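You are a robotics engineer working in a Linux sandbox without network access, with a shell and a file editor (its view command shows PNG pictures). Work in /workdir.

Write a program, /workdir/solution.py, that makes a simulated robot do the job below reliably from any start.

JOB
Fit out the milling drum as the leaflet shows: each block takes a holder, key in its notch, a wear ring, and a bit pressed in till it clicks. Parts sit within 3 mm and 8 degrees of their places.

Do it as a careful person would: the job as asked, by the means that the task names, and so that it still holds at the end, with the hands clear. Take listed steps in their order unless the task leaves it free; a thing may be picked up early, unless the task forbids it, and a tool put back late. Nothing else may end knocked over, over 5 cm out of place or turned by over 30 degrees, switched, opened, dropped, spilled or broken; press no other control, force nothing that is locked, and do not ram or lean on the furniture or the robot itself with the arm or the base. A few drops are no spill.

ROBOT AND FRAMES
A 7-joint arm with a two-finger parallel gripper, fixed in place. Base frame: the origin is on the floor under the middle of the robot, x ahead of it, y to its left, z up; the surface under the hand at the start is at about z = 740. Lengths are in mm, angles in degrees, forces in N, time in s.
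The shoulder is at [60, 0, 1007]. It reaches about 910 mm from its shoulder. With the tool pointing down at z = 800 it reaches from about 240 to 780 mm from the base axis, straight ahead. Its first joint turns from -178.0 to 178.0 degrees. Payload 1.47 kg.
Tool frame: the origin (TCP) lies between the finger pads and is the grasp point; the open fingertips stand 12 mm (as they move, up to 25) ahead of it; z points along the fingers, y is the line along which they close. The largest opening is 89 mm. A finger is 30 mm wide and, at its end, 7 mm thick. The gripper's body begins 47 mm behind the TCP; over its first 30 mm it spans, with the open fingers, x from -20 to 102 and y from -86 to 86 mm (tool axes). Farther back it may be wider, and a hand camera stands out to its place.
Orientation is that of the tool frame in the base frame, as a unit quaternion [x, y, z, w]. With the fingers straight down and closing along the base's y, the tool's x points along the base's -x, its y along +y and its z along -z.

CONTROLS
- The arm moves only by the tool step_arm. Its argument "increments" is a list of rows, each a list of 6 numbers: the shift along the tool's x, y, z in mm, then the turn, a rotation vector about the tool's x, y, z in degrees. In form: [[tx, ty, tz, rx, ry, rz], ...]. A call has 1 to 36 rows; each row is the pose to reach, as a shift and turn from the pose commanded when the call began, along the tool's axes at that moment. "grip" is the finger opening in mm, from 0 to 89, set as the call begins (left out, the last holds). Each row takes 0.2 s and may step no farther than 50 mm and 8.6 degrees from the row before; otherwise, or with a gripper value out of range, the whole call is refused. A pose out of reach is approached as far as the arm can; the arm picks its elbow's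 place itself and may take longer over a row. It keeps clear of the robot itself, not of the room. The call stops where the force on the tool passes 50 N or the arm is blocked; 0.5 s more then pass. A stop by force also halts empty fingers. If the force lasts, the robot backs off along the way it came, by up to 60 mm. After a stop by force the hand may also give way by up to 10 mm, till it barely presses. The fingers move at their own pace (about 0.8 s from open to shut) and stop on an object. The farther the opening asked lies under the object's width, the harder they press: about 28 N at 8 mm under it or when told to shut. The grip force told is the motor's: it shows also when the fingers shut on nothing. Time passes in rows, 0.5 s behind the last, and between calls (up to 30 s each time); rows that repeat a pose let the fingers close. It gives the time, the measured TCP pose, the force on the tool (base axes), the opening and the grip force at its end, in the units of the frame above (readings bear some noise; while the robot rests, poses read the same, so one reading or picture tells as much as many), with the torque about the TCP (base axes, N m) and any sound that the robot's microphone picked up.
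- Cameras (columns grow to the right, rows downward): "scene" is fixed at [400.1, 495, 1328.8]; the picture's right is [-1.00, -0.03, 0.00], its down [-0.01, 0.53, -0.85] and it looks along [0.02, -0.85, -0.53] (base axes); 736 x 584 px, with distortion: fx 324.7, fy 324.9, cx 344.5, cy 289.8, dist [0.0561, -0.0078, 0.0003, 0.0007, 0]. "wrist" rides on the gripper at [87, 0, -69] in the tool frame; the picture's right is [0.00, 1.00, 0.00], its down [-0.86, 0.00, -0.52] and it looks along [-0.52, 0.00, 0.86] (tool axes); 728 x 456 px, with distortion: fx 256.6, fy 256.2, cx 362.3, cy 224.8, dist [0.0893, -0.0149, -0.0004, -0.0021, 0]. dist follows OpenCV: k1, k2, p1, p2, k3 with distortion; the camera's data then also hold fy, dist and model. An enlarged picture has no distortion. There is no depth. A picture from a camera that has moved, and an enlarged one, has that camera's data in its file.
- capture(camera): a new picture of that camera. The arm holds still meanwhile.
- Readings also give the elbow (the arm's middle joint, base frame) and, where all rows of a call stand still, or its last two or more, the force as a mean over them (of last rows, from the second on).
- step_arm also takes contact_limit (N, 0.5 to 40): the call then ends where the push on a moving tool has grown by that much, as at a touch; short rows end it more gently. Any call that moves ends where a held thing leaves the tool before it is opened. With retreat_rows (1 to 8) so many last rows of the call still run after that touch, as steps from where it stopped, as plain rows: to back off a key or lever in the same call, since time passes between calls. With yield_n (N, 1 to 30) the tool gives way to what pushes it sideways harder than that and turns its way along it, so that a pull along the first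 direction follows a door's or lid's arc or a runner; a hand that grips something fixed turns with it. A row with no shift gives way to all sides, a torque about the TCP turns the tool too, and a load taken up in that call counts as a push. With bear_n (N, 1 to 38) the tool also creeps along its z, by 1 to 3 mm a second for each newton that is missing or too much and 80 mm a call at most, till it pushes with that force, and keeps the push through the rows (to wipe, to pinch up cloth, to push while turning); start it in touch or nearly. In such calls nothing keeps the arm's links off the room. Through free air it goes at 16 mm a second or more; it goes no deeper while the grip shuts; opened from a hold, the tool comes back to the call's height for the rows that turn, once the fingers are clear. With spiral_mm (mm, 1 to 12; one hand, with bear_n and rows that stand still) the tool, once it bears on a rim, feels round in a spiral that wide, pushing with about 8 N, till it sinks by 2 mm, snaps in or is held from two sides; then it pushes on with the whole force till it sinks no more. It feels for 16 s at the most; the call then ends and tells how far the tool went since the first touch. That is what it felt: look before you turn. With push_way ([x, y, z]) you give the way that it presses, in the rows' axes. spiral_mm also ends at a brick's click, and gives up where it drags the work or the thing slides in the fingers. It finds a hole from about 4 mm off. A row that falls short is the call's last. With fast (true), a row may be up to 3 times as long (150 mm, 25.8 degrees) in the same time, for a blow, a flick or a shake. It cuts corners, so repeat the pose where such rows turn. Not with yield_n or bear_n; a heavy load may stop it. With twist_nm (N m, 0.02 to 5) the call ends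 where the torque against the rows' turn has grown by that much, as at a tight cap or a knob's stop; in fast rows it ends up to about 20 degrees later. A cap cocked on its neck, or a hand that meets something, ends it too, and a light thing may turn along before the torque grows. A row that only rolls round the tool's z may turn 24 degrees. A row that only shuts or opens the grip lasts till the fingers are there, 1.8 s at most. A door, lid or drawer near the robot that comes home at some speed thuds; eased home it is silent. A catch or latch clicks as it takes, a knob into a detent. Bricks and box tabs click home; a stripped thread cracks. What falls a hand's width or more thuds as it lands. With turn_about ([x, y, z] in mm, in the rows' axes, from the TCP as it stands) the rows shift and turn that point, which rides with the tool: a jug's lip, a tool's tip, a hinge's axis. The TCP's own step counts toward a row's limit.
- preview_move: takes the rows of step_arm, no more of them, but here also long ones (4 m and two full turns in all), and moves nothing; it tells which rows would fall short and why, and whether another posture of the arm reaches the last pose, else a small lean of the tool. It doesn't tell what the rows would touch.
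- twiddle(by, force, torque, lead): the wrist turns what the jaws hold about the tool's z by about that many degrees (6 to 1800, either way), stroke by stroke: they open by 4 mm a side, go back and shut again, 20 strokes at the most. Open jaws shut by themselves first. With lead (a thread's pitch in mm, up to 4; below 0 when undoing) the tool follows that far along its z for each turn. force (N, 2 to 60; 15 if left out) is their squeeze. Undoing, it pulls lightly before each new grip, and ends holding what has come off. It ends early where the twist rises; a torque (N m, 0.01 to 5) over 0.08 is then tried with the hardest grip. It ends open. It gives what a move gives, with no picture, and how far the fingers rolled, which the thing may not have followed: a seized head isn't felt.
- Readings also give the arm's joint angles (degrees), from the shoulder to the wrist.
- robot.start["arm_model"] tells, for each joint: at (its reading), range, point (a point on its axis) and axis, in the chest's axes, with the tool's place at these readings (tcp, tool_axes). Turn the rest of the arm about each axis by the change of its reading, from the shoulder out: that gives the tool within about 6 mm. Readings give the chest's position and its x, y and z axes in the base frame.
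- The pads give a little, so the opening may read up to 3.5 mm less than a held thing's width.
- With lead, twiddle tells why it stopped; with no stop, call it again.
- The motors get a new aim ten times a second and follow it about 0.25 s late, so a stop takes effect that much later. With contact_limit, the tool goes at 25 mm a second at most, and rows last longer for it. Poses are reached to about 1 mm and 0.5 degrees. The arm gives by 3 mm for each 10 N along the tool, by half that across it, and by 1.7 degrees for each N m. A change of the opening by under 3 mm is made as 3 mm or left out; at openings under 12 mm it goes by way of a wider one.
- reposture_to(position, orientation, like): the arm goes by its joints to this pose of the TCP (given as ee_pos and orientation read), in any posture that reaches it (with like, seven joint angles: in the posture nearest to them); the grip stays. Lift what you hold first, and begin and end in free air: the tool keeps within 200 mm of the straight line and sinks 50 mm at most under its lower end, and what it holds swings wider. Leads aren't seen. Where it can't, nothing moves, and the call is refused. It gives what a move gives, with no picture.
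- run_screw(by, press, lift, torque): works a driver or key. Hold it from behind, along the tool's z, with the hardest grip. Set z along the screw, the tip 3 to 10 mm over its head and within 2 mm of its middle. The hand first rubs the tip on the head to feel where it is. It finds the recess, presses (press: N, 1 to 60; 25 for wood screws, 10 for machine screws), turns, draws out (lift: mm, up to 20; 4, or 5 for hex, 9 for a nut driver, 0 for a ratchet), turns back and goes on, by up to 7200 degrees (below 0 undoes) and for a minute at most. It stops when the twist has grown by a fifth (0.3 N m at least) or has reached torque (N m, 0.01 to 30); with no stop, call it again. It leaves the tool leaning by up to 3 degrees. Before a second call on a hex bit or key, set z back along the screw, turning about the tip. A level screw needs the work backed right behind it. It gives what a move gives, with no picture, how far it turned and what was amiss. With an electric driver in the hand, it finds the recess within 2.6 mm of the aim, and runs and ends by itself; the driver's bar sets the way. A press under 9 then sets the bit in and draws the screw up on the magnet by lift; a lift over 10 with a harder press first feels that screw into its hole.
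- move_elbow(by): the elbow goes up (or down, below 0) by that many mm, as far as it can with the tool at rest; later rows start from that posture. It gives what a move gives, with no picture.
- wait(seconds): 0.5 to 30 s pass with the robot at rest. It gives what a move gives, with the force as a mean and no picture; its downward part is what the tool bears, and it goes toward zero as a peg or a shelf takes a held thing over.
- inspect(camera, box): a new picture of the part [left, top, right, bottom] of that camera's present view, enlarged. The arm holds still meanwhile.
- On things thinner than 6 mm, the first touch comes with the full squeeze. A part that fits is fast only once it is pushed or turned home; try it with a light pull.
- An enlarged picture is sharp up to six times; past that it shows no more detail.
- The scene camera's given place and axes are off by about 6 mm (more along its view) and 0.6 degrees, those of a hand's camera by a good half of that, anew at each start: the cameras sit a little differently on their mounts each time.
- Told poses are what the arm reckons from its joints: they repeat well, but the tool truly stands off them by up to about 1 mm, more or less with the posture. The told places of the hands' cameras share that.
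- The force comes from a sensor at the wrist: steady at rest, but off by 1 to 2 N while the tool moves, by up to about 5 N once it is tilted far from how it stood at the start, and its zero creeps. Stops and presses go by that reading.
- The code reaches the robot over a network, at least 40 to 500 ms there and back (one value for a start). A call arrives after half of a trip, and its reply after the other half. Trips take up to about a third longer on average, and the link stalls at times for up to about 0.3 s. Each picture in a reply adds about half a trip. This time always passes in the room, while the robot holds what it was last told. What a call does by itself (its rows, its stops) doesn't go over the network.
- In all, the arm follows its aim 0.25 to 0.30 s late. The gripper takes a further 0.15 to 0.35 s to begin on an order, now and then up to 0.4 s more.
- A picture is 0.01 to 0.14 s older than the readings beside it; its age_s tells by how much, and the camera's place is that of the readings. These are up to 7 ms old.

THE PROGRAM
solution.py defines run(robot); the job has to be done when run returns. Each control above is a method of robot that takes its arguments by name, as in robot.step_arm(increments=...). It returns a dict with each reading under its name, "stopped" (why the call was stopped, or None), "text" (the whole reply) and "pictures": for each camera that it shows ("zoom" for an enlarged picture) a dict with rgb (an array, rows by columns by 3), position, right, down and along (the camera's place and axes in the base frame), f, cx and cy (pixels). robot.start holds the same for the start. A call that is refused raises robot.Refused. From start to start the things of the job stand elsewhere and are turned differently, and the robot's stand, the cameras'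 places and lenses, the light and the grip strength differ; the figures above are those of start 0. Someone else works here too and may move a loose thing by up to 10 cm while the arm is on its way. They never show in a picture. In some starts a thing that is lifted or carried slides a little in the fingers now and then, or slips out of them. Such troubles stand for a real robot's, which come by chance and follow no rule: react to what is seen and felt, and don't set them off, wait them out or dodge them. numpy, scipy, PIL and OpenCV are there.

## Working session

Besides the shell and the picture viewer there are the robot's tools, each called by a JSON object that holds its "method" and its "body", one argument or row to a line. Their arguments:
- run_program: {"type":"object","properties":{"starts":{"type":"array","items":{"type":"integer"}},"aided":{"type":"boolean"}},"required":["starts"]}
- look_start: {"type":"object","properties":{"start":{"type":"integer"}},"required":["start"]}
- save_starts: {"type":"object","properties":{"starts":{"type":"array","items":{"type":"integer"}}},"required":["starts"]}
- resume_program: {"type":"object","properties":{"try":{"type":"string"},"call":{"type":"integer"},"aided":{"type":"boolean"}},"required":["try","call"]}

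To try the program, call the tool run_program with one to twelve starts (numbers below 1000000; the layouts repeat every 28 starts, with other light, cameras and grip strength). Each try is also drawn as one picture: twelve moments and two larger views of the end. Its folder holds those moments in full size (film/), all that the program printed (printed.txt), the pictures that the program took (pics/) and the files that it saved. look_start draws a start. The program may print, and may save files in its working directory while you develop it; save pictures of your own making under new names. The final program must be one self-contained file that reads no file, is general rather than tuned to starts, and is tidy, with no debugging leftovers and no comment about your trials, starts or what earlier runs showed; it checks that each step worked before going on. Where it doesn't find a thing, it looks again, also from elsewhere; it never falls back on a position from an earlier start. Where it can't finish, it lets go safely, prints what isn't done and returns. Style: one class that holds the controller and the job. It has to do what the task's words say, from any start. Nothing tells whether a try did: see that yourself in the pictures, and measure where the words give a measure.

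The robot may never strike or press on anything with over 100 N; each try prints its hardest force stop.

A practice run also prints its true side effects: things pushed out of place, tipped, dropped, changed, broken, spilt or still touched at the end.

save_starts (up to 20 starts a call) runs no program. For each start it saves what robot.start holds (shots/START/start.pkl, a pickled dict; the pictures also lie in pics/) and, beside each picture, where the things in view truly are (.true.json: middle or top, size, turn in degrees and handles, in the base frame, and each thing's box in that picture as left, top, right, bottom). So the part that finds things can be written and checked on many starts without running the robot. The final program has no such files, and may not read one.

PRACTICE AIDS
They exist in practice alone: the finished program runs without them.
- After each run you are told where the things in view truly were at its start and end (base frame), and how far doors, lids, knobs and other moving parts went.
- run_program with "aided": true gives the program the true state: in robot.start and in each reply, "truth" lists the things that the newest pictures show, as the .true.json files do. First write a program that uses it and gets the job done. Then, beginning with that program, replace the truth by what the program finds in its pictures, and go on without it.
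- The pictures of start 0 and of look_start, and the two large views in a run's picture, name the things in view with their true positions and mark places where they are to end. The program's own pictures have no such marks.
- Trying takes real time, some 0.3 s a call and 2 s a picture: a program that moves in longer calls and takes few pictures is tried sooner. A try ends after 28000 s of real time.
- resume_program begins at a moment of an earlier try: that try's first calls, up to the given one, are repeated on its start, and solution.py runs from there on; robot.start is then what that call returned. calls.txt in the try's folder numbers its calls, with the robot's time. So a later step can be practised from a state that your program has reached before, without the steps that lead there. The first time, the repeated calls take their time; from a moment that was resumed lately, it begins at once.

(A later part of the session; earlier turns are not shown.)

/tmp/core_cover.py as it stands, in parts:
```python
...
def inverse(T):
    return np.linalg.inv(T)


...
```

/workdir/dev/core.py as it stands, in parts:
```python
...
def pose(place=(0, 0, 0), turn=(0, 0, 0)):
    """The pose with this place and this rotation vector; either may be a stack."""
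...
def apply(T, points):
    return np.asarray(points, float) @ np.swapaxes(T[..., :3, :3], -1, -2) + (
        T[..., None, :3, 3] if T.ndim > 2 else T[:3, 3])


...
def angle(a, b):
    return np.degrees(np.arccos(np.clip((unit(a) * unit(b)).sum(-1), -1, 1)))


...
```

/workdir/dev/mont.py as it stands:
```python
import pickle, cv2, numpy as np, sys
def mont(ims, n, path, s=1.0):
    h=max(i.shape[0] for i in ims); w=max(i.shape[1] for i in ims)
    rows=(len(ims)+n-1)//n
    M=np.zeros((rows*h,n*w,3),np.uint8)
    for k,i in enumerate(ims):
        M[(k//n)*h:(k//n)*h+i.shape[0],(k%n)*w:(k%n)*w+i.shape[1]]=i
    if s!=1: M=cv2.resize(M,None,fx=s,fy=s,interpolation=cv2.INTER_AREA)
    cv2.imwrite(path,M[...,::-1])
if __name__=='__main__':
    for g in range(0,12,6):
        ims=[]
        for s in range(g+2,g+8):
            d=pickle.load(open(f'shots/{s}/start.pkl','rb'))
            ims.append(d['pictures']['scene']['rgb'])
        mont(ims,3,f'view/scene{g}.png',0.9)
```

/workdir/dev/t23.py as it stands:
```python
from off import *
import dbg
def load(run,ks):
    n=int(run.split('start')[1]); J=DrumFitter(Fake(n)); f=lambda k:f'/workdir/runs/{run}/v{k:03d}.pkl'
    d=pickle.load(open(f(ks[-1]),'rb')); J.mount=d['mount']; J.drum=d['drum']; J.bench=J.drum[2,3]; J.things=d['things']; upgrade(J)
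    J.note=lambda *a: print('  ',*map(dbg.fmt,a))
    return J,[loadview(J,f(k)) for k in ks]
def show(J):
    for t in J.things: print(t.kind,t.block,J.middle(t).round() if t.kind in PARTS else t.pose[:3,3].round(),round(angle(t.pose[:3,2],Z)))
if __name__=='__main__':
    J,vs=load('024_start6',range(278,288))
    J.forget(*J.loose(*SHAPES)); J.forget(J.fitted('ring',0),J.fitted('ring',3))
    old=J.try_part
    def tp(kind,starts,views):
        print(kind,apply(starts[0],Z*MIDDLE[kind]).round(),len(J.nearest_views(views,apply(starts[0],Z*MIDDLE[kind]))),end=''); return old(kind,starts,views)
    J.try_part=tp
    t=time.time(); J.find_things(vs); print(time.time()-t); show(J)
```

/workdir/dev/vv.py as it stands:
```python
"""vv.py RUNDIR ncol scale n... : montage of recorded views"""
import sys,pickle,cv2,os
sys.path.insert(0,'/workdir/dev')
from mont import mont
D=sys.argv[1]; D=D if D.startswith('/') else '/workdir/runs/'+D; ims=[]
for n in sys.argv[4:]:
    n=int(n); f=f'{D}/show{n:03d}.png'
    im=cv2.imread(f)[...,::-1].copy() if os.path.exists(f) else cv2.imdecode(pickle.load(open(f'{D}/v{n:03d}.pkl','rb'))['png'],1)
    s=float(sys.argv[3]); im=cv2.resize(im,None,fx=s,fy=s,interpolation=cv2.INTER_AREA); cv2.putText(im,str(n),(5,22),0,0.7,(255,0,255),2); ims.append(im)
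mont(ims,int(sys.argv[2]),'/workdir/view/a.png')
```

{"method": "run_program", "body": {
  "starts": [146,138,147,148,149,150,151,152,153,154,155,156]
}}

```text
start 146: the program ran to its end; ended at 1151 s after 599 calls; force stops 0; side effects: none; picture: runs/045_start146/film.png
truly, at the start (base frame, mm): bit holder middle [53.0, 458.0, 781.0], turned -92.0 degrees; wear ring middle [646.0, 140.0, 745.0], turned 179.0 degrees; bit holder middle [166.0, 697.0, 781.0], turned -132.0 degrees; wear ring middle [406.0, 119.0, 745.0], turned 21.0 degrees; bit holder middle [89.0, 539.0, 781.0], turned 18.0 degrees; wear ring middle [547.0, 66.0, 745.0], turned 132.0 degrees; bit holder middle [-6.0, 787.0, 781.0], turned -27.0 degrees; wear ring middle [301.0, 289.0, 745.0], turned 31.0 degrees; cutter bit middle [585.0, 400.0, 759.0], turned 48.0 degrees; cutter bit middle [458.0, 268.0, 759.0], turned 34.0 degrees; cutter bit middle [642.0, 138.0, 763.0], turned -110.0 degrees; cutter bit middle [492.0, 455.0, 759.0], turned -38.0 degrees
truly, at the end (base frame, mm): bit holder middle [275.0, 473.0, 874.0], turned -45.0 degrees; wear ring middle [178.0, 489.0, 914.0], turned 160.0 degrees; bit holder middle [357.0, 442.0, 865.0], turned -45.0 degrees; wear ring middle [348.0, 433.0, 903.0], turned 20.0 degrees; bit holder middle [439.0, 410.0, 853.0], turned -44.0 degrees; wear ring middle [263.0, 461.0, 911.0], turned -122.0 degrees; bit holder middle [193.0, 504.0, 879.0], turned -45.0 degrees; wear ring middle [432.0, 404.0, 892.0], turned 151.0 degrees; cutter bit middle [346.0, 431.0, 913.0], turned 76.0 degrees; cutter bit middle [260.0, 458.0, 920.0], turned 48.0 degrees; cutter bit middle [431.0, 403.0, 902.0], turned -35.0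 degrees; cutter bit middle [174.0, 485.0, 922.0], turned -31.0 degrees
Setback: the ring isn't where it was.
Setback: the ring slipped out of the fingers.
The drum is fitted out.

start 138: the program ran to its end; ended at 1125 s after 631 calls; force stops 0; side effects: none; picture: runs/045_start138/film.png
truly, at the start (base frame, mm): bit holder middle [145.0, 638.0, 781.0], turned -109.0 degrees; wear ring middle [663.0, 54.0, 745.0], turned -36.0 degrees; bit holder middle [257.0, 425.0, 781.0], turned 149.0 degrees; wear ring middle [492.0, 163.0, 745.0], turned 8.0 degrees; bit holder middle [136.0, 476.0, 781.0], turned 118.0 degrees; wear ring middle [836.0, 20.0, 745.0], turned 75.0 degrees; bit holder middle [81.0, 554.0, 781.0], turned -123.0 degrees; wear ring middle [636.0, 174.0, 745.0], turned -7.0 degrees; cutter bit middle [738.0, -10.0, 759.0], turned 100.0 degrees; cutter bit middle [684.0, 190.0, 759.0], turned -44.0 degrees; cutter bit middle [572.0, -18.0, 759.0], turned 168.0 degrees; cutter bit middle [654.0, 414.0, 759.0], turned -78.0 degrees
truly, at the end (base frame, mm): bit holder middle [534.0, 336.0, 865.0], turned -44.0 degrees; wear ring middle [525.0, 327.0, 903.0], turned 171.0 degrees; bit holder middle [369.0, 398.0, 879.0], turned -45.0 degrees; wear ring middle [609.0, 298.0, 892.0], turned -96.0 degrees; bit holder middle [615.0, 305.0, 852.0], turned -47.0 degrees; wear ring middle [440.0, 355.0, 911.0], turned -100.0 degrees; bit holder middle [452.0, 367.0, 874.0], turned -45.0 degrees; wear ring middle [355.0, 383.0, 914.0], turned 6.0 degrees; cutter bit middle [607.0, 297.0, 902.0], turned -62.0 degrees; cutter bit middle [351.0, 379.0, 922.0], turned 161.0 degrees; cutter bit middle [523.0, 325.0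, 913.0], turned 88.0 degrees; cutter bit middle [437.0, 352.0, 920.0], turned 95.0 degrees; bit block middle [760.0, 145.0, 760.0], turned -45.0 degrees; leaflet middle [711.0, 612.0, 873.0], turned -52.0 degrees
Setback: the holder isn't where it was.
Setback: the fingers didn't get a true hold of the bit.
Setback: the bit isn't where it was.
The drum is fitted out.

start 147: the program ran to its end; ended at 867 s after 467 calls; force stops 0; side effects: none; picture: runs/045_start147/film.png
truly, at the start (base frame, mm): bit holder middle [581.0, 280.0, 781.0], turned 175.0 degrees; wear ring middle [456.0, -425.0, 745.0], turned -32.0 degrees; bit holder middle [439.0, 383.0, 781.0], turned 77.0 degrees; wear ring middle [713.0, -134.0, 745.0], turned -174.0 degrees; bit holder middle [494.0, 492.0, 781.0], turned 112.0 degrees; wear ring middle [754.0, -385.0, 745.0], turned -12.0 degrees; bit holder middle [388.0, 186.0, 781.0], turned 98.0 degrees; wear ring middle [487.0, -306.0, 745.0], turned 67.0 degrees; cutter bit middle [400.0, -350.0, 759.0], turned 36.0 degrees; cutter bit middle [406.0, -420.0, 759.0], turned 121.0 degrees; cutter bit middle [397.0, -122.0, 759.0], turned -66.0 degrees; cutter bit middle [792.0, -30.0, 759.0], turned 154.0 degrees
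truly, at the end (base frame, mm): bit holder middle [650.0, -70.0, 852.0], turned -89.0 degrees; wear ring middle [562.0, 90.0, 911.0], turned 26.0 degrees; bit holder middle [579.0, 90.0, 874.0], turned -90.0 degrees; wear ring middle [641.0, -71.0, 892.0], turned 141.0 degrees; bit holder middle [543.0, 170.0, 879.0], turned -89.0 degrees; wear ring middle [522.0, 170.0, 914.0], turned 167.0 degrees; bit holder middle [616.0, 10.0, 865.0], turned -89.0 degrees; wear ring middle [602.0, 10.0, 904.0], turned 21.0 degrees; cutter bit middle [599.0, 10.0, 913.0], turned -99.0 degrees; cutter bit middle [558.0, 90.0, 919.0], turned -35.0 degrees; cutter bit middle [517.0, 170.0, 922.0], turned 15.0 degrees; cutter bit middle [639.0, -70.0, 902.0], turned -98.0 degrees; leaflet middle [936.0, 26.0, 873.0], turned -93.0 degrees; bit block middle [640.0, -285.0, 760.0], turned -90.0 degrees
The drum is fitted out.

start 148: the program ran to its end; ended at 1066 s after 525 calls; force stops 0; side effects: none; picture: runs/045_start148/film.png
truly, at the start (base frame, mm): bit holder middle [336.0, 166.0, 781.0], turned 92.0 degrees; wear ring middle [486.0, -335.0, 745.0], turned -178.0 degrees; bit holder middle [394.0, 324.0, 781.0], turned 44.0 degrees; wear ring middle [405.0, -140.0, 745.0], turned 125.0 degrees; bit holder middle [508.0, 242.0, 791.0], turned -101.0 degrees; wear ring middle [417.0, 40.0, 745.0], turned -143.0 degrees; bit holder middle [403.0, 487.0, 781.0], turned -128.0 degrees; wear ring middle [688.0, -32.0, 745.0], turned 83.0 degrees; cutter bit middle [594.0, -139.0, 799.0], turned 58.0 degrees; cutter bit middle [681.0, 24.0, 759.0], turned 6.0 degrees; cutter bit middle [427.0, -236.0, 759.0], turned -112.0 degrees; cutter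 bit middle [609.0, -404.0, 759.0], turned -143.0 degrees; holder block middle [510.0, 385.0, 758.0], turned -90.0 degrees
truly, at the end (base frame, mm): bit holder middle [566.0, 10.0, 865.0], turned -90.0 degrees; wear ring middle [552.0, 10.0, 903.0], turned 96.0 degrees; bit holder middle [493.0, 170.0, 879.0], turned -90.0 degrees; wear ring middle [591.0, -70.0, 892.0], turned -70.0 degrees; bit holder middle [600.0, -70.0, 852.0], turned -90.0 degrees; wear ring middle [472.0, 170.0, 914.0], turned 27.0 degrees; bit holder middle [529.0, 90.0, 874.0], turned -89.0 degrees; wear ring middle [512.0, 90.0, 911.0], turned 24.0 degrees; cutter bit middle [589.0, -70.0, 902.0], turned 169.0 degrees; cutter bit middle [467.0, 170.0, 922.0], turned -91.0 degrees; cutter bit middle [549.0, 10.0, 914.0], turned 43.0 degrees; cutter bit middle [508.0, 90.0, 920.0], turned 25.0 degrees; leaflet middle [870.0, -7.0, 873.0], turned -90.0 degrees; bit block middle [590.0, -285.0, 760.0], turned -90.0 degrees
Setback: the holder isn't where it was.
Setback: the bit isn't where it was.
The drum is fitted out.

start 149: the program ran to its end; ended at 1126 s after 734 calls; force stops 0; side effects: wj holder4 on the floor; picture: runs/045_start149/film.png
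truly, at the start (base frame, mm): bit holder middle [868.0, 13.0, 781.0], turned 170.0 degrees; wear ring middle [243.0, -433.0, 745.0], turned 30.0 degrees; bit holder middle [657.0, 51.0, 781.0], turned 134.0 degrees; wear ring middle [494.0, -515.0, 745.0], turned 35.0 degrees; bit holder middle [804.0, -190.0, 781.0], turned -140.0 degrees; wear ring middle [130.0, -606.0, 745.0], turned 139.0 degrees; bit holder middle [500.0, -63.0, 781.0], turned -3.0 degrees; wear ring middle [380.0, -262.0, 745.0], turned 64.0 degrees; cutter bit middle [371.0, -716.0, 759.0], turned 125.0 degrees; cutter bit middle [164.0, -457.0, 759.0], turned -160.0 degrees; cutter bit middle [318.0, -472.0, 759.0], turned 152.0 degrees; cutter bit middle [277.0, -322.0, 759.0], turned 110.0 degrees
truly, at the end (base frame, mm): bit holder middle [544.0, -275.0, 874.0], turned -134.0 degrees; wear ring middle [475.0, -432.0, 892.0], turned 75.0 degrees; bit holder middle [513.0, -357.0, 865.0], turned -134.0 degrees; wear ring middle [494.0, -515.0, 745.0], turned 35.0 degrees; bit holder middle [481.0, -439.0, 853.0], turned -136.0 degrees; wear ring middle [504.0, -348.0, 903.0], turned -99.0 degrees; bit holder middle [57.0, 828.0, 24.0], turned 175.0 degrees; wear ring middle [532.0, -263.0, 911.0], turned 3.0 degrees; cutter bit middle [502.0, -346.0, 913.0], turned 11.0 degrees; cutter bit middle [473.0, -431.0, 902.0], turned -137.0 degrees; cutter bit middle [529.0, -260.0, 920.0], turned 25.0 degrees; cutter bit middle [277.0, -322.0, 759.0], turned 110.0 degrees; leaflet middle [771.0, -510.0, 873.0], turned -149.0 degrees; bit block middle [322.0, -583.0, 760.0], turned -135.0 degrees
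Setback: the holder isn't where it was.
Setback: the holder isn't where it was.
Setback: the holder isn't where it was.
Setback: the holder isn't where it was.
Setback: the holder isn't where it was.
Setback: the holder isn't where it was.
Setback: the holder isn't where it was.
Setback: the holder isn't where it was.
Setback: the holder isn't where it was.
Setback: the holder isn't where it was.
Setback: the ring slipped out of the fingers.
Not done: the holder of block 4, the ring of block 4, the bit of block 4.

start 150: the program ran to its end; ended at 1454 s after 811 calls; force stops 0; side effects: none; picture: runs/045_start150/film.png
truly, at the start (base frame, mm): bit holder middle [528.0, 567.0, 781.0], turned 108.0 degrees; wear ring middle [723.0, -51.0, 745.0], turned 131.0 degrees; bit holder middle [435.0, 363.0, 781.0], turned 75.0 degrees; wear ring middle [488.0, -296.0, 745.0], turned 166.0 degrees; bit holder middle [673.0, 479.0, 781.0], turned -52.0 degrees; wear ring middle [475.0, -210.0, 745.0], turned 61.0 degrees; bit holder middle [391.0, 148.0, 781.0], turned -42.0 degrees; wear ring middle [496.0, -141.0, 745.0], turned -144.0 degrees; cutter bit middle [423.0, 54.0, 759.0], turned -62.0 degrees; cutter bit middle [376.0, -166.0, 759.0], turned 147.0 degrees; cutter bit middle [427.0, -42.0, 759.0], turned -66.0 degrees; cutter bit middle [369.0, -310.0, 759.0], turned 55.0 degrees
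truly, at the end (base frame, mm): bit holder middle [580.0, 140.0, 874.0], turned -90.0 degrees; bit holder middle [650.0, -20.0, 852.0], turned -89.0 degrees; wear ring middle [562.0, 140.0, 911.0], turned 78.0 degrees; bit holder middle [616.0, 60.0, 865.0], turned -90.0 degrees; wear ring middle [602.0, 60.0, 903.0], turned -106.0 degrees; bit holder middle [543.0, 220.0, 879.0], turned -90.0 degrees; wear ring middle [641.0, -20.0, 892.0], turned -100.0 degrees; cutter bit middle [468.0, 86.0, 759.0], turned 26.0 degrees; cutter bit middle [599.0, 60.0, 913.0], turned 39.0 degrees; cutter bit middle [558.0, 140.0, 920.0], turned 40.0 degrees; cutter bit middle [639.0, -20.0, 902.0], turned -162.0 degrees; leaflet middle [920.0, -20.0, 873.0], turned -89.0 degrees; bit block middle [640.0, -236.0, 760.0], turned -90.0 degrees
Setback: the holder slipped out of the fingers.
Setback: the ring slipped out of the fingers.
Setback: the ring slipped out of the fingers.
Setback: had to look for a ring.
Setback: had to look for a ring.
Setback: had to look for a ring.
Setback: had to look for a ring.
Setback: had to look for a ring.
Setback: had to look for a ring.
Setback: had to look for a ring.
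Setback: had to look for a ring.
Setback: the bit slipped out of the fingers.
Not done: the ring of block 4, the bit of block 4.

start 151: the program ran to its end; ended at 937 s after 566 calls; force stops 0; side effects: none; picture: runs/045_start151/film.png
truly, at the start (base frame, mm): bit holder middle [282.0, 210.0, 781.0], turned 173.0 degrees; wear ring middle [614.0, -119.0, 745.0], turned -125.0 degrees; bit holder middle [286.0, 467.0, 781.0], turned -93.0 degrees; wear ring middle [579.0, -396.0, 745.0], turned -140.0 degrees; bit holder middle [439.0, 306.0, 772.0], turned 51.0 degrees; wear ring middle [456.0, -375.0, 745.0], turned -3.0 degrees; bit holder middle [570.0, 259.0, 781.0], turned 176.0 degrees; wear ring middle [260.0, -87.0, 745.0], turned -68.0 degrees; cutter bit middle [285.0, 30.0, 759.0], turned -179.0 degrees; cutter bit middle [283.0, -312.0, 759.0], turned 47.0 degrees; cutter bit middle [331.0, -236.0, 759.0], turned -138.0 degrees; cutter bit middle [501.0, -123.0, 762.0], turned -42.0 degrees; bit block middle [490.0, -235.0, 760.0], turned -90.0 degrees; leaflet middle [780.0, 56.0, 873.0], turned -83.0 degrees
truly, at the end (base frame, mm): bit holder middle [466.0, 60.0, 865.0], turned -90.0 degrees; wear ring middle [492.0, -20.0, 892.0], turned -170.0 degrees; bit holder middle [501.0, -21.0, 853.0], turned -89.0 degrees; wear ring middle [412.0, 140.0, 911.0], turned 28.0 degrees; bit holder middle [393.0, 220.0, 879.0], turned -90.0 degrees; wear ring middle [452.0, 60.0, 903.0], turned -20.0 degrees; bit holder middle [429.0, 140.0, 874.0], turned -90.0 degrees; wear ring middle [372.0, 220.0, 914.0], turned -43.0 degrees; cutter bit middle [367.0, 220.0, 922.0], turned 13.0 degrees; cutter bit middle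 [490.0, -21.0, 902.0], turned -93.0 degrees; cutter bit middle [408.0, 140.0, 919.0], turned 39.0 degrees; cutter bit middle [449.0, 60.0, 912.0], turned 49.0 degrees; leaflet middle [780.0, 56.0, 873.0], turned -83.0 degrees; bit block middle [490.0, -235.0, 760.0], turned -90.0 degrees
Setback: the holder isn't where it was.
Setback: the holder rolled in the fingers.
The drum is fitted out.

start 152: the program ran to its end; ended at 902 s after 568 calls; force stops 0; side effects: none; picture: runs/045_start152/film.png
truly, at the start (base frame, mm): bit holder middle [339.0, 122.0, 781.0], turned -166.0 degrees; wear ring middle [296.0, 22.0, 745.0], turned -178.0 degrees; bit holder middle [491.0, 508.0, 765.0], turned -23.0 degrees; wear ring middle [317.0, -201.0, 745.0], turned 65.0 degrees; bit holder middle [286.0, -29.0, 760.0], turned -99.0 degrees; wear ring middle [403.0, -373.0, 745.0], turned 166.0 degrees; bit holder middle [335.0, 389.0, 781.0], turned 162.0 degrees; wear ring middle [391.0, -266.0, 745.0], turned -172.0 degrees; cutter bit middle [753.0, -50.0, 759.0], turned 43.0 degrees; cutter bit middle [744.0, -133.0, 759.0], turned 50.0 degrees; cutter bit middle [402.0, -381.0, 768.0], turned -167.0 degrees; cutter bit middle [669.0, -369.0, 759.0], turned -50.0 degrees
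truly, at the end (base frame, mm): bit holder middle [551.0, -120.0, 853.0], turned -89.0 degrees; wear ring middle [462.0, 40.0, 911.0], turned 120.0 degrees; bit holder middle [479.0, 40.0, 874.0], turned -90.0 degrees; wear ring middle [502.0, -40.0, 903.0], turned 96.0 degrees; bit holder middle [443.0, 120.0, 879.0], turned -90.0 degrees; wear ring middle [422.0, 120.0, 914.0], turned -64.0 degrees; bit holder middle [516.0, -40.0, 865.0], turned -90.0 degrees; wear ring middle [541.0, -121.0, 892.0], turned -141.0 degrees; cutter bit middle [458.0, 40.0, 919.0], turned 44.0 degrees; cutter bit middle [499.0, -41.0, 913.0], turned 42.0 degrees; cutter bit middle [539.0, -121.0, 901.0], turned -6.0 degrees; cutter bit middle [416.0, 120.0, 922.0], turned 15.0 degrees; bit block middle [668.0, -252.0, 760.0], turned -80.0 degrees
The drum is fitted out.

start 153: the program ran to its end; ended at 1037 s after 602 calls; force stops 0; side effects: none; picture: runs/045_start153/film.png
truly, at the start (base frame, mm): bit holder middle [158.0, 370.0, 781.0], turned 1.0 degrees; wear ring middle [649.0, 35.0, 745.0], turned 76.0 degrees; bit holder middle [115.0, 447.0, 781.0], turned -20.0 degrees; wear ring middle [267.0, 304.0, 745.0], turned 1.0 degrees; bit holder middle [-3.0, 569.0, 781.0], turned -141.0 degrees; wear ring middle [804.0, 215.0, 745.0], turned 49.0 degrees; bit holder middle [258.0, 690.0, 760.0], turned -121.0 degrees; wear ring middle [420.0, 90.0, 745.0], turned 9.0 degrees; cutter bit middle [819.0, 170.0, 759.0], turned 61.0 degrees; cutter bit middle [489.0, 160.0, 759.0], turned -104.0 degrees; cutter bit middle [736.0, 296.0, 759.0], turned 18.0 degrees; cutter bit middle [535.0, 187.0, 759.0], turned -93.0 degrees; holder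 block middle [124.0, 598.0, 758.0], turned -45.0 degrees; leaflet middle [516.0, 590.0, 873.0], turned -45.0 degrees
truly, at the end (base frame, mm): bit holder middle [510.0, 340.0, 853.0], turned -45.0 degrees; wear ring middle [419.0, 362.0, 904.0], turned 178.0 degrees; bit holder middle [428.0, 372.0, 865.0], turned -44.0 degrees; wear ring middle [334.0, 391.0, 911.0], turned 150.0 degrees; bit holder middle [346.0, 403.0, 874.0], turned -45.0 degrees; wear ring middle [248.0, 418.0, 914.0], turned -94.0 degrees; bit holder middle [263.0, 433.0, 879.0], turned -45.0 degrees; wear ring middle [503.0, 333.0, 892.0], turned -171.0 degrees; cutter bit middle [245.0, 415.0, 922.0], turned 124.0 degrees; cutter bit middle [417.0, 360.0, 913.0], turned 48.0 degrees; cutter bit middle [331.0, 388.0, 920.0], turned 55.0 degrees; cutter bit middle [502.0, 332.0, 902.0], turned 42.0 degrees; leaflet middle [516.0, 590.0, 873.0], turned -45.0 degrees
Setback: the bit slipped out of the fingers.
Setback: the bit slipped out of the fingers.
The drum is fitted out.

start 154: the program ran to its end; ended at 985 s after 598 calls; force stops 0; side effects: none; picture: runs/045_start154/film.png
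truly, at the start (base frame, mm): bit holder middle [115.0, 596.0, 781.0], turned -91.0 degrees; wear ring middle [555.0, 10.0, 745.0], turned 131.0 degrees; bit holder middle [362.0, 577.0, 781.0], turned 157.0 degrees; wear ring middle [365.0, 159.0, 745.0], turned -120.0 degrees; bit holder middle [227.0, 616.0, 781.0], turned -98.0 degrees; wear ring middle [322.0, 254.0, 745.0], turned 166.0 degrees; bit holder middle [53.0, 469.0, 781.0], turned -70.0 degrees; wear ring middle [721.0, 150.0, 745.0], turned 101.0 degrees; cutter bit middle [443.0, 176.0, 759.0], turned -153.0 degrees; cutter bit middle [537.0, 432.0, 759.0], turned 93.0 degrees; cutter bit middle [582.0, 353.0, 759.0], turned 149.0 degrees; cutter bit middle [539.0, 93.0, 759.0], turned -1.0 degrees
truly, at the end (base frame, mm): bit holder middle [393.0, 407.0, 865.0], turned -45.0 degrees; wear ring middle [298.0, 426.0, 911.0], turned -107.0 degrees; bit holder middle [474.0, 375.0, 853.0], turned -44.0 degrees; wear ring middle [383.0, 398.0, 904.0], turned -102.0 degrees; bit holder middle [228.0, 469.0, 879.0], turned -44.0 degrees; wear ring middle [468.0, 369.0, 892.0], turned 138.0 degrees; bit holder middle [311.0, 438.0, 874.0], turned -44.0 degrees; wear ring middle [213.0, 454.0, 914.0], turned -159.0 degrees; cutter bit middle [381.0, 396.0, 913.0], turned 42.0 degrees; cutter bit middle [210.0, 450.0, 923.0], turned 50.0 degrees; cutter bit middle [296.0, 423.0, 920.0], turned 21.0 degrees; cutter bit middle [466.0, 368.0, 902.0], turned -44.0 degrees
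Setback: the holder slipped out of the fingers.
Setback: the ring slipped out of the fingers.
Setback: the bit isn't where it was.
The drum is fitted out.

start 155: the program ran to its end; ended at 888 s after 548 calls; force stops 0; side effects: none; picture: runs/045_start155/film.png
truly, at the start (base frame, mm): bit holder middle [387.0, 105.0, 781.0], turned 109.0 degrees; wear ring middle [480.0, -349.0, 745.0], turned -104.0 degrees; bit holder middle [467.0, 201.0, 761.0], turned -169.0 degrees; wear ring middle [407.0, -24.0, 745.0], turned 138.0 degrees; bit holder middle [613.0, 201.0, 781.0], turned -96.0 degrees; wear ring middle [516.0, -583.0, 745.0], turned -29.0 degrees; bit holder middle [581.0, 275.0, 781.0], turned -120.0 degrees; wear ring middle [635.0, -493.0, 745.0], turned 55.0 degrees; cutter bit middle [745.0, -77.0, 759.0], turned -132.0 degrees; cutter bit middle [345.0, -465.0, 759.0], turned 173.0 degrees; cutter bit middle [572.0, -531.0, 759.0], turned -154.0 degrees; cutter bit middle [386.0, -218.0, 759.0], turned -36.0 degrees
truly, at the end (base frame, mm): bit holder middle [600.0, -170.0, 852.0], turned -89.0 degrees; wear ring middle [591.0, -170.0, 892.0], turned -44.0 degrees; bit holder middle [493.0, 70.0, 879.0], turned -90.0 degrees; wear ring middle [471.0, 70.0, 914.0], turned -74.0 degrees; bit holder middle [529.0, -10.0, 874.0], turned -89.0 degrees; wear ring middle [552.0, -90.0, 904.0], turned -30.0 degrees; bit holder middle [565.0, -90.0, 865.0], turned -90.0 degrees; wear ring middle [512.0, -10.0, 911.0], turned -136.0 degrees; cutter bit middle [589.0, -170.0, 902.0], turned -85.0 degrees; cutter bit middle [549.0, -90.0, 913.0], turned 32.0 degrees; cutter bit middle [508.0, -11.0, 920.0],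 turned 30.0 degrees; cutter bit middle [466.0, 70.0, 922.0], turned -11.0 degrees; leaflet middle [865.0, 21.0, 873.0], turned -76.0 degrees; bit block middle [590.0, -385.0, 760.0], turned -90.0 degrees
Setback: the holder isn't where it was.
The drum is fitted out.

start 156: the program ran to its end; ended at 874 s after 525 calls; force stops 0; side effects: none; picture: runs/045_start156/film.png
truly, at the start (base frame, mm): bit holder middle [210.0, 544.0, 781.0], turned -135.0 degrees; wear ring middle [557.0, 139.0, 745.0], turned -123.0 degrees; bit holder middle [70.0, 732.0, 781.0], turned -179.0 degrees; wear ring middle [600.0, -17.0, 745.0], turned 110.0 degrees; bit holder middle [275.0, 628.0, 781.0], turned -11.0 degrees; wear ring middle [428.0, 191.0, 745.0], turned -144.0 degrees; bit holder middle [155.0, 395.0, 781.0], turned 128.0 degrees; wear ring middle [781.0, 68.0, 745.0], turned -5.0 degrees; cutter bit middle [342.0, 282.0, 759.0], turned -77.0 degrees; cutter bit middle [770.0, 346.0, 759.0], turned -52.0 degrees; cutter bit middle [637.0, 149.0, 759.0], turned -95.0 degrees; cutter bit middle [590.0, 20.0, 759.0], turned 103.0 degrees
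truly, at the end (base frame, mm): bit holder middle [463.0, 407.0, 865.0], turned -45.0 degrees; wear ring middle [454.0, 398.0, 903.0], turned -139.0 degrees; bit holder middle [299.0, 469.0, 879.0], turned -45.0 degrees; wear ring middle [369.0, 426.0, 911.0], turned 35.0 degrees; bit holder middle [545.0, 375.0, 852.0], turned -45.0 degrees; wear ring middle [538.0, 369.0, 892.0], turned 21.0 degrees; bit holder middle [381.0, 438.0, 874.0], turned -44.0 degrees; wear ring middle [284.0, 454.0, 914.0], turned 156.0 degrees; cutter bit middle [452.0, 396.0, 913.0], turned 32.0 degrees; cutter bit middle [281.0, 450.0, 923.0], turned 119.0 degrees; cutter bit middle [537.0, 367.0, 901.0], turned -44.0 degrees; cutter bit middle [366.0, 423.0, 920.0], turned 126.0 degrees; leaflet middle [573.0, 650.0, 873.0], turned -39.0 degrees; bit block middle [771.0, 245.0, 760.0], turned -27.0 degrees
The drum is fitted out.
```

```bash
cd /workdir; sed -n '/state/!p' runs/045_start149/log.txt | grep -n -v "try \|bear " | sed -n 1,110p | cut -c1-190
```

```text
13:[36 v16] found [0, 0, 0]
14:[40] heard thud
15:[41] heard thud
16:[45 v19] refit holder 0.29 [-0.3 -0.6 -0.3][-0.7  0.1 -0. ]
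17:[45 v19] second thoughts 0.29 [-0.5 -0.6  0. ][-0.7 -0.   0. ]
18:[45 v19] !!! the holder isn't where it was [-314.  131.  114.]
20:[54 v23] found [0, 0, 0]
21:[65 v26] refit holder 0.70 [-0.7  0.9  0.6][ 0.4  0.2 -0. ]
22:[66 v27] refit holder 0.71 [-0.  0.  0.][-0. -0. -0.]
23:[66 v27] key 44.50 0.00
24:[66 v27] refit holder 0.74 [-0.1  0.   0. ][-0.  0.  0.]
25:[66 v27] plan fit holder at [ 805. -192.  740.] tilt 0 cost 1.6 pitch -30 w44 goal [ 492. -448.  814.] 1.0
26:[71 v28] refit holder 0.77 [-0.   0.1 -0.2][-0.  -0.1  0. ]
27:[72 v28] down [0.5 0.9 0.1][-0.4  0.1  0.3] None
28:[73 v28] grip 44.00 44.00 [1.0, 2.0, 0.3]
29:[74 v28] lift 44.00 [0.3, 0.3, -5.9] None [ 0.  0. 30.]
30:[74 v28] carry [[115.0, 281.0, 105.0], [115.0, 281.0, 133.0], [186.0, 9.0, 
31:[77 v28] climbed [-0.9 -0.3  0.8][ 0.1  0.4 -0.3] [0.0, 0.0, -0.0, 0.0, 1.0, 0.0, -1.0]
32:[78 v29] in hand 0.82 [ 1.3  0.2 -4.7][-0.4 -1.8 -0. ]
33:[80 v30] in hand 0.82 [-0.  -0.1 -0.3][-0.1  0.   0. ]
34:[80 v30] seat 0.71 [-0.1  0.8  0. ][-0.  0. -0.] 26
35:[82 v30] in [0.3 0.5 7.2][ 0.1  0.1 -0.2] [0.5, 0.3, -5.9]
36:[83 v30] on [-0.1 -0.2 -0.4][-0.1 -0.2  0.5] [-3.2, 2.5, 0.0]
37:[86 v31] refit holder 0.84 [-0.   0.2  0.1][0.1 0.  0. ]
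38:[98 v34] refit holder 0.71 [-1.9  0.4  0. ][ 0.1  0.8 -0. ]
39:[103 v35] refit holder 0.78 [-0. -0.  0.][ 0. -0.  0.]
40:[103 v35] key 43.93 0.00
41:[103 v35] refit holder 0.75 [-0.  -0.   0.4][0.  0.1 1. ]
42:[103 v35] plan fit holder at [654.  49. 740.] tilt 0 cost 0.5 pitch 0 w44 goal [ 526. -370.  828.] 0.9
43:[108 v36] refit holder 0.70 [0.7 0.4 0.5][-0.2  0.2 -0. ]
44:[109 v36] down [ 0.1 -0.7 -0.3][ 0.2 -0.2  0.3] None
45:[110 v36] grip 44.00 44.00 [0.1, 0.3, 0.5]
46:[111 v36] lift 44.00 [0.1, 0.0, -5.7] None [ 68. -67.  75.]
47:[111 v36] carry [[-67.0, 350.0, 145.0], [-67.0, 350.0, 145.0], [93.0, 118.0,
48:[113 v36] climbed [-1.2 -0.1 -0.8][0.2 0.1 0. ] [-0.0, -0.0, 0.0, 0.0, 0.0, -0.0, -0.0]
49:[114 v37] in hand 0.71 [ 0.1  0.  -4.7][-0.3  0.1  0. ]
50:[116 v38] in hand 0.71 [-0.4  0.2  0.4][-0. -0.  0.]
51:[116 v38] seat 0.86 [-0.1  0.4  0. ][-0.  0. -0.] 60
52:[118 v38] in [-1.2 -1.   7.5][-0.2  0.2 -0.1] [0.1, 0.7, -4.9]
53:[119 v38] on [-1.2 -1.1  7.3][-0.4  0.2 -0.2] [0.0, 1.0, -3.5]
54:[121 v38] notch 3 9.01
55:[123 v38] notch -3 -0.15
56:[127 v39] refit holder 0.82 [0.9 0.3 0.5][-0.1  0.3 -0. ]
57:[141 v42] refit holder 0.71 [-1.1  0.9  0.9][0.6 0.1 0. ]
58:[146 v43] refit holder 0.51 [-0.  0. -0.][-0. -0. -0.]
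59:[146 v43] key 31.88 3.00
60:[146 v43] refit holder 0.69 [ 0.4  0.4 -0.2][ 0.3 -0.3 -1.7]
61:[146 v43] plan fit holder at [867.  11. 740.] tilt 1 cost 1.8 pitch 45 w44 goal [ 560. -291.  839.] 0.9
62:[152 v44] refit holder 0.74 [ 0.3 -0.4 -0. ][-0.1  0.3 -0. ]
63:[153 v44] down [ 0.4 -0.5  0.5][ 0.3 -0.2 -0.2] None
64:[154 v44] grip 44.00 44.00 [0.6, 0.3, 0.4]
65:[155 v44] lift 44.00 [0.4, 0.5, -6.1] None [ 0.  0. 30.]
66:[155 v44] carry [[16.0, 459.0, 109.0], [16.0, 459.0, 136.0], [-36.0, 350.0, 
67:[159 v44] climbed [-0.4 -0.5 -0.7][-0.4 -0.  -0.1] [14.0, 0.0, -15.0, -1.0, 3.0, 2.0, -2.0]
68:[160 v45] in hand 0.71 [ 0.3  0.2 -1.7][-0.3  1.4 -0. ]
69:[160 v45] seat 0.82 [0.3 0.1 0.2][-0. -0.  0.] 57
70:[162 v45] in [ 1.  -1.1  0.1][-0.1 -0.2 -0.2] [0.0, 0.8, -2.8]
71:[165 v46] refit holder 0.77 [-0.4 -0.3 -0.2][-0.1 -0.1  0. ]
72:[177 v49] refit holder 0.14 [ 0.4 -0.7 -1.7][ 0.7  1.  -0. ]
73:[177 v49] second thoughts 0.21 [-48.    2.7  57.2][27.9 93.9 20.9]
74:[177 v49] !!! the holder isn't where it was [-164.  -46.  342.]
76:[186 v53] found [0, 0, 0]
77:[192 v55] seat 0.90 [-0.2  0.4  0.5][-0.  0.  0.] 83
78:[192 v55] check holder 2 0.81 [ 0.4 -0.2 -0. ] 0.09
79:[200 v57] seat 0.88 [ 0.6  0.1 -0.3][-0. -0.  0.] 86
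80:[200 v57] check holder 1 0.78 [ 0.6 -0.1 -0. ] 0.12
81:[200 v57] seat 0.86 [ 0.4  0.2 -0.5][-0. -0.  0.] 72
82:[200 v57] check holder 0 0.81 [-0.4  0.  -0.1] 0.14
83:[210 v60] refit holder 0.04 [ 2.2  2.1 -2.6][ 2.4 -3.3  0. ]
84:[210 v60] second thoughts 0.14 [-6.2 38.3 79.9][124.9  20.7  -0.2]
85:[210 v60] !!! the holder isn't where it was [-316. -205.  258.]
87:[217 v64] found [0, 0, 0]
88:[224 v66] seat 0.90 [-0.4 -0.1  0.8][-0.  0.  0.] 83
89:[224 v66] check holder 2 0.81 [ 0.3 -0.4  0. ] 0.20
90:[232 v68] seat 0.82 [ 0.1 -0.6 -0.2][-0.  0. -0.] 84
91:[232 v68] check holder 1 0.75 [ 0.4 -0.  -0.5] 0.27
92:[232 v68] seat 0.74 [ 0.   0.1 -0.2][-0. -0. -0.] 73
93:[232 v68] check holder 0 0.73 [-0.3 -0.7 -0.3] 0.85
94:[244 v71] refit holder 0.12 [-0.1 -1.7 -1.8][ 0.2 -2.1 -0. ]
95:[244 v71] second thoughts 0.20 [-20.1  46.4  56.3][80.7 25.7 13.5]
96:[244 v71] !!! the holder isn't where it was [-349. -272.  260.]
98:[251 v75] found [0, 0, 0]
99:[259 v77] seat 0.88 [ 0.4  0.9 -0.3][ 0. -0. -0.] 81
100:[259 v77] check holder 2 0.80 [ 0.3 -0.2  0.4] 0.29
101:[267 v79] seat 0.85 [ 0.2  0.1 -0.4][-0. -0.  0.] 85
102:[267 v79] check holder 1 0.78 [ 0.6 -0.2  0. ] 0.25
103:[267 v79] seat 0.83 [ 0.2  0.3 -0.6][ 0. -0. -0.] 72
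104:[267 v79] check holder 0 0.81 [-0.5  0.1 -0.2] 0.15
105:[277 v82] refit holder 0.07 [-9.2 -0.5  2.4][-0.7 12.3 -0. ]
106:[277 v82] second thoughts 0.16 [40.1 -0.8 21. ][ 12.7 -43.8 -20.5]
107:[277 v82] !!! the holder isn't where it was [-320.  -13.  261.]
109:[285 v86] found [0, 0, 0]
110:[292 v88] seat 0.89 [-0.5  0.2  0.8][0. 0. 0.] 83
111:[292 v88] check holder 2 0.81 [ 0.4 -0.2  0. ] 0.29
112:[300 v90] seat 0.87 [0.2 0.5 0.2][-0. -0. -0.] 85
113:[300 v90] check holder 1 0.77 [ 0.5 -0.1  0. ] 0.21
114:[300 v90] seat 0.86 [0.2 0.6 0. ][-0. -0. -0.] 72
115:[300 v90] check holder 0 0.81 [-0.4  0.  -0.1] 0.13
116:[309 v93] refit holder 0.04 [-5.4 -5.1  3.5][-0.1  4.   0. ]
117:[309 v93] second thoughts 0.11 [-15.2 -43.4  60.1][-103.2   13.1  -11.9]
118:[309 v93] !!! the holder isn't where it was [-288.  -90.  260.]
120:[317 v97] found [0, 0, 0]
121:[324 v99] seat 0.91 [-0.1  0.3  0.5][-0.  0. -0.] 83
122:[324 v99] check holder 2 0.81 [ 0.3 -0.4  0.1] 0.20
123:[332 v101] seat 0.85 [0.1 0.3 0.3][-0.  0.  0.] 85
124:[332 v101] check holder 1 0.75 [ 0.5 -0.1 -0.1] 0.37
125:[332 v101] seat 0.86 [ 0.2  0.5 -0.1][-0.  0.  0.] 72
126:[332 v101] check holder 0 0.79 [-0.4 -0.1  0.1] 0.29
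127:[342 v104] refit holder 0.09 [-10.7   2.    2.4][ 1.9 13.7  0. ]
128:[342 v104] second thoughts 0.16 [24.8 37.2 33. ][ 63.4 -17.9 -29.4]
```

View /workdir/runs/045_start149/film.png

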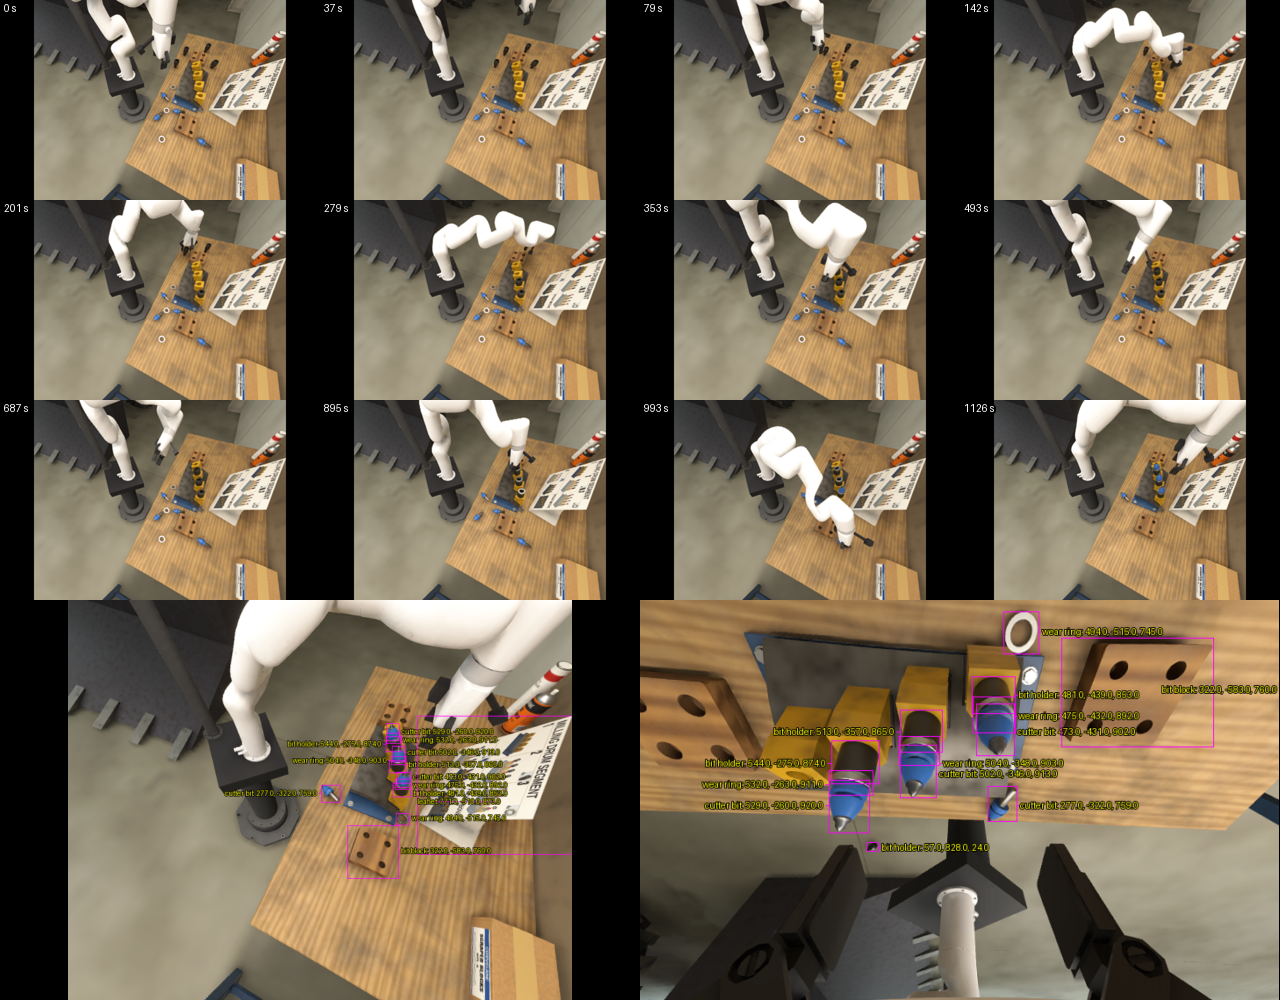

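```bash
cd /workdir/dev; sed -n 34,48p ../runs/045_start149/calls.txt; cat > t82.py <<'E'
from t23 import *
J,vs=load('045_start149',range(15,21))
for k,v in zip(range(15,21),vs):
    T=inverse(J.drum)@v.d['tool']; print(k,T[:3,3].round(),T[:3,2].round(2),apply(inverse(J.drum),v.camera[:3,3]).round(),v.d['opening'])
for t in vs[2].d['things']: print(t.kind,apply(inverse(J.drum),t.pose[:3,3]).round(),round(angle(t.pose[:3,2],Z)))
E
python3 t82.py; python3 vv.py 045_start149 3 0.6 11 17 18 19 20 21; sed -n 1,14p ../runs/045_start149/log.txt; sed -n 19p ../runs/045_start149/log.txt; sed -n '75p;86p;97p' ../runs/045_start149/log.txt
```

```text
34 46.7 s inspect
35 48.7 s reposture_to
36 48.8 s inspect
37 73.2 s reposture_to
38 75.3 s reposture_to
39 75.3 s inspect
40 77.8 s reposture_to
41 79.3 s reposture_to
42 79.4 s inspect
43 81.6 s reposture_to
44 83.3 s step_arm
45 83.4 s inspect
46 92.1 s step_arm
47 94.1 s reposture_to
48 94.2 s inspect
15 [  81. -217.  396.] [ 0.32 -0.05 -0.95] [ 141. -232.  489.] 88.9
16 [  36. -397.  388.] [ 0.41 -0.2  -0.89] [  78. -421.  490.] 88.9
17 [-212.   63.  148.] [-0.21  0.55 -0.81] [-122.   69.  213.] 88.9
18 [-214.  195.  147.] [ 0.3  -0.21 -0.93] [-175.  274.  215.] 88.9
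19 [-314.  131.  114.] [ 0.68  0.01 -0.73] [-305.  177.  216.] 88.9
20 [-190.   29.  349.] [ 0.26  0.09 -0.96] [-127.   50.  439.] 88.9
leaflet [225.  56.   0.] 0
holder stand [-29. 335.   0.] 0
bit stand [  48. -335.    0.] 0
bit [ 224. -403.   18.] 89
bit [  14. -244.   19.] 90
bit [-124. -203.   19.] 89
bit [-132. -312.   19.] 90
holder [116. 284.   0.] 0
holder [ 18. 472.   0.] 1
holder [-161.  350.    0.] 1
holder [-195.  162.    1.] 1
ring [-137.  -66.    0.] 1
ring [-114. -284.    0.] 0
ring [ -73. -487.    0.] 0
ring [ 122. -166.    0.] 0
[36 v16] try bit 0.59 [ 368. -711.  757.]
[36 v16] try bit 0.61 [ 313. -469.  759.]
[36 v16] try bit 0.76 [ 275. -316.  759.]
[36 v16] try bit 0.73 [ 159. -459.  759.]
[36 v16] try holder 0.65 [ 806. -191.  790.]
[36 v16] try holder 0.64 [868.  11. 790.]
[36 v16] try holder 0.71 [655.  50. 790.]
[36 v16] try holder 0.70 [500. -60. 791.]
[36 v16] try ring 0.89 [ 381. -262.  745.]
[36 v16] try ring 0.86 [ 244. -433.  744.]
[36 v16] try ring 0.75 [ 130. -606.  743.]
[36 v16] try ring 0.65 [ 494. -515.  742.]
[36 v16] found [0, 0, 0]
== state 36 holder 0 t=49
[45 v19] !!! the holder isn't where it was [-314.  131.  114.]
[160 v45] in hand 0.71 [ 0.3  0.2 -1.7][-0.3  1.4 -0. ]
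[192 v55] seat 0.90 [-0.2  0.4  0.5][-0.  0.  0.] 83
== state 217 holder 3 t=371
```

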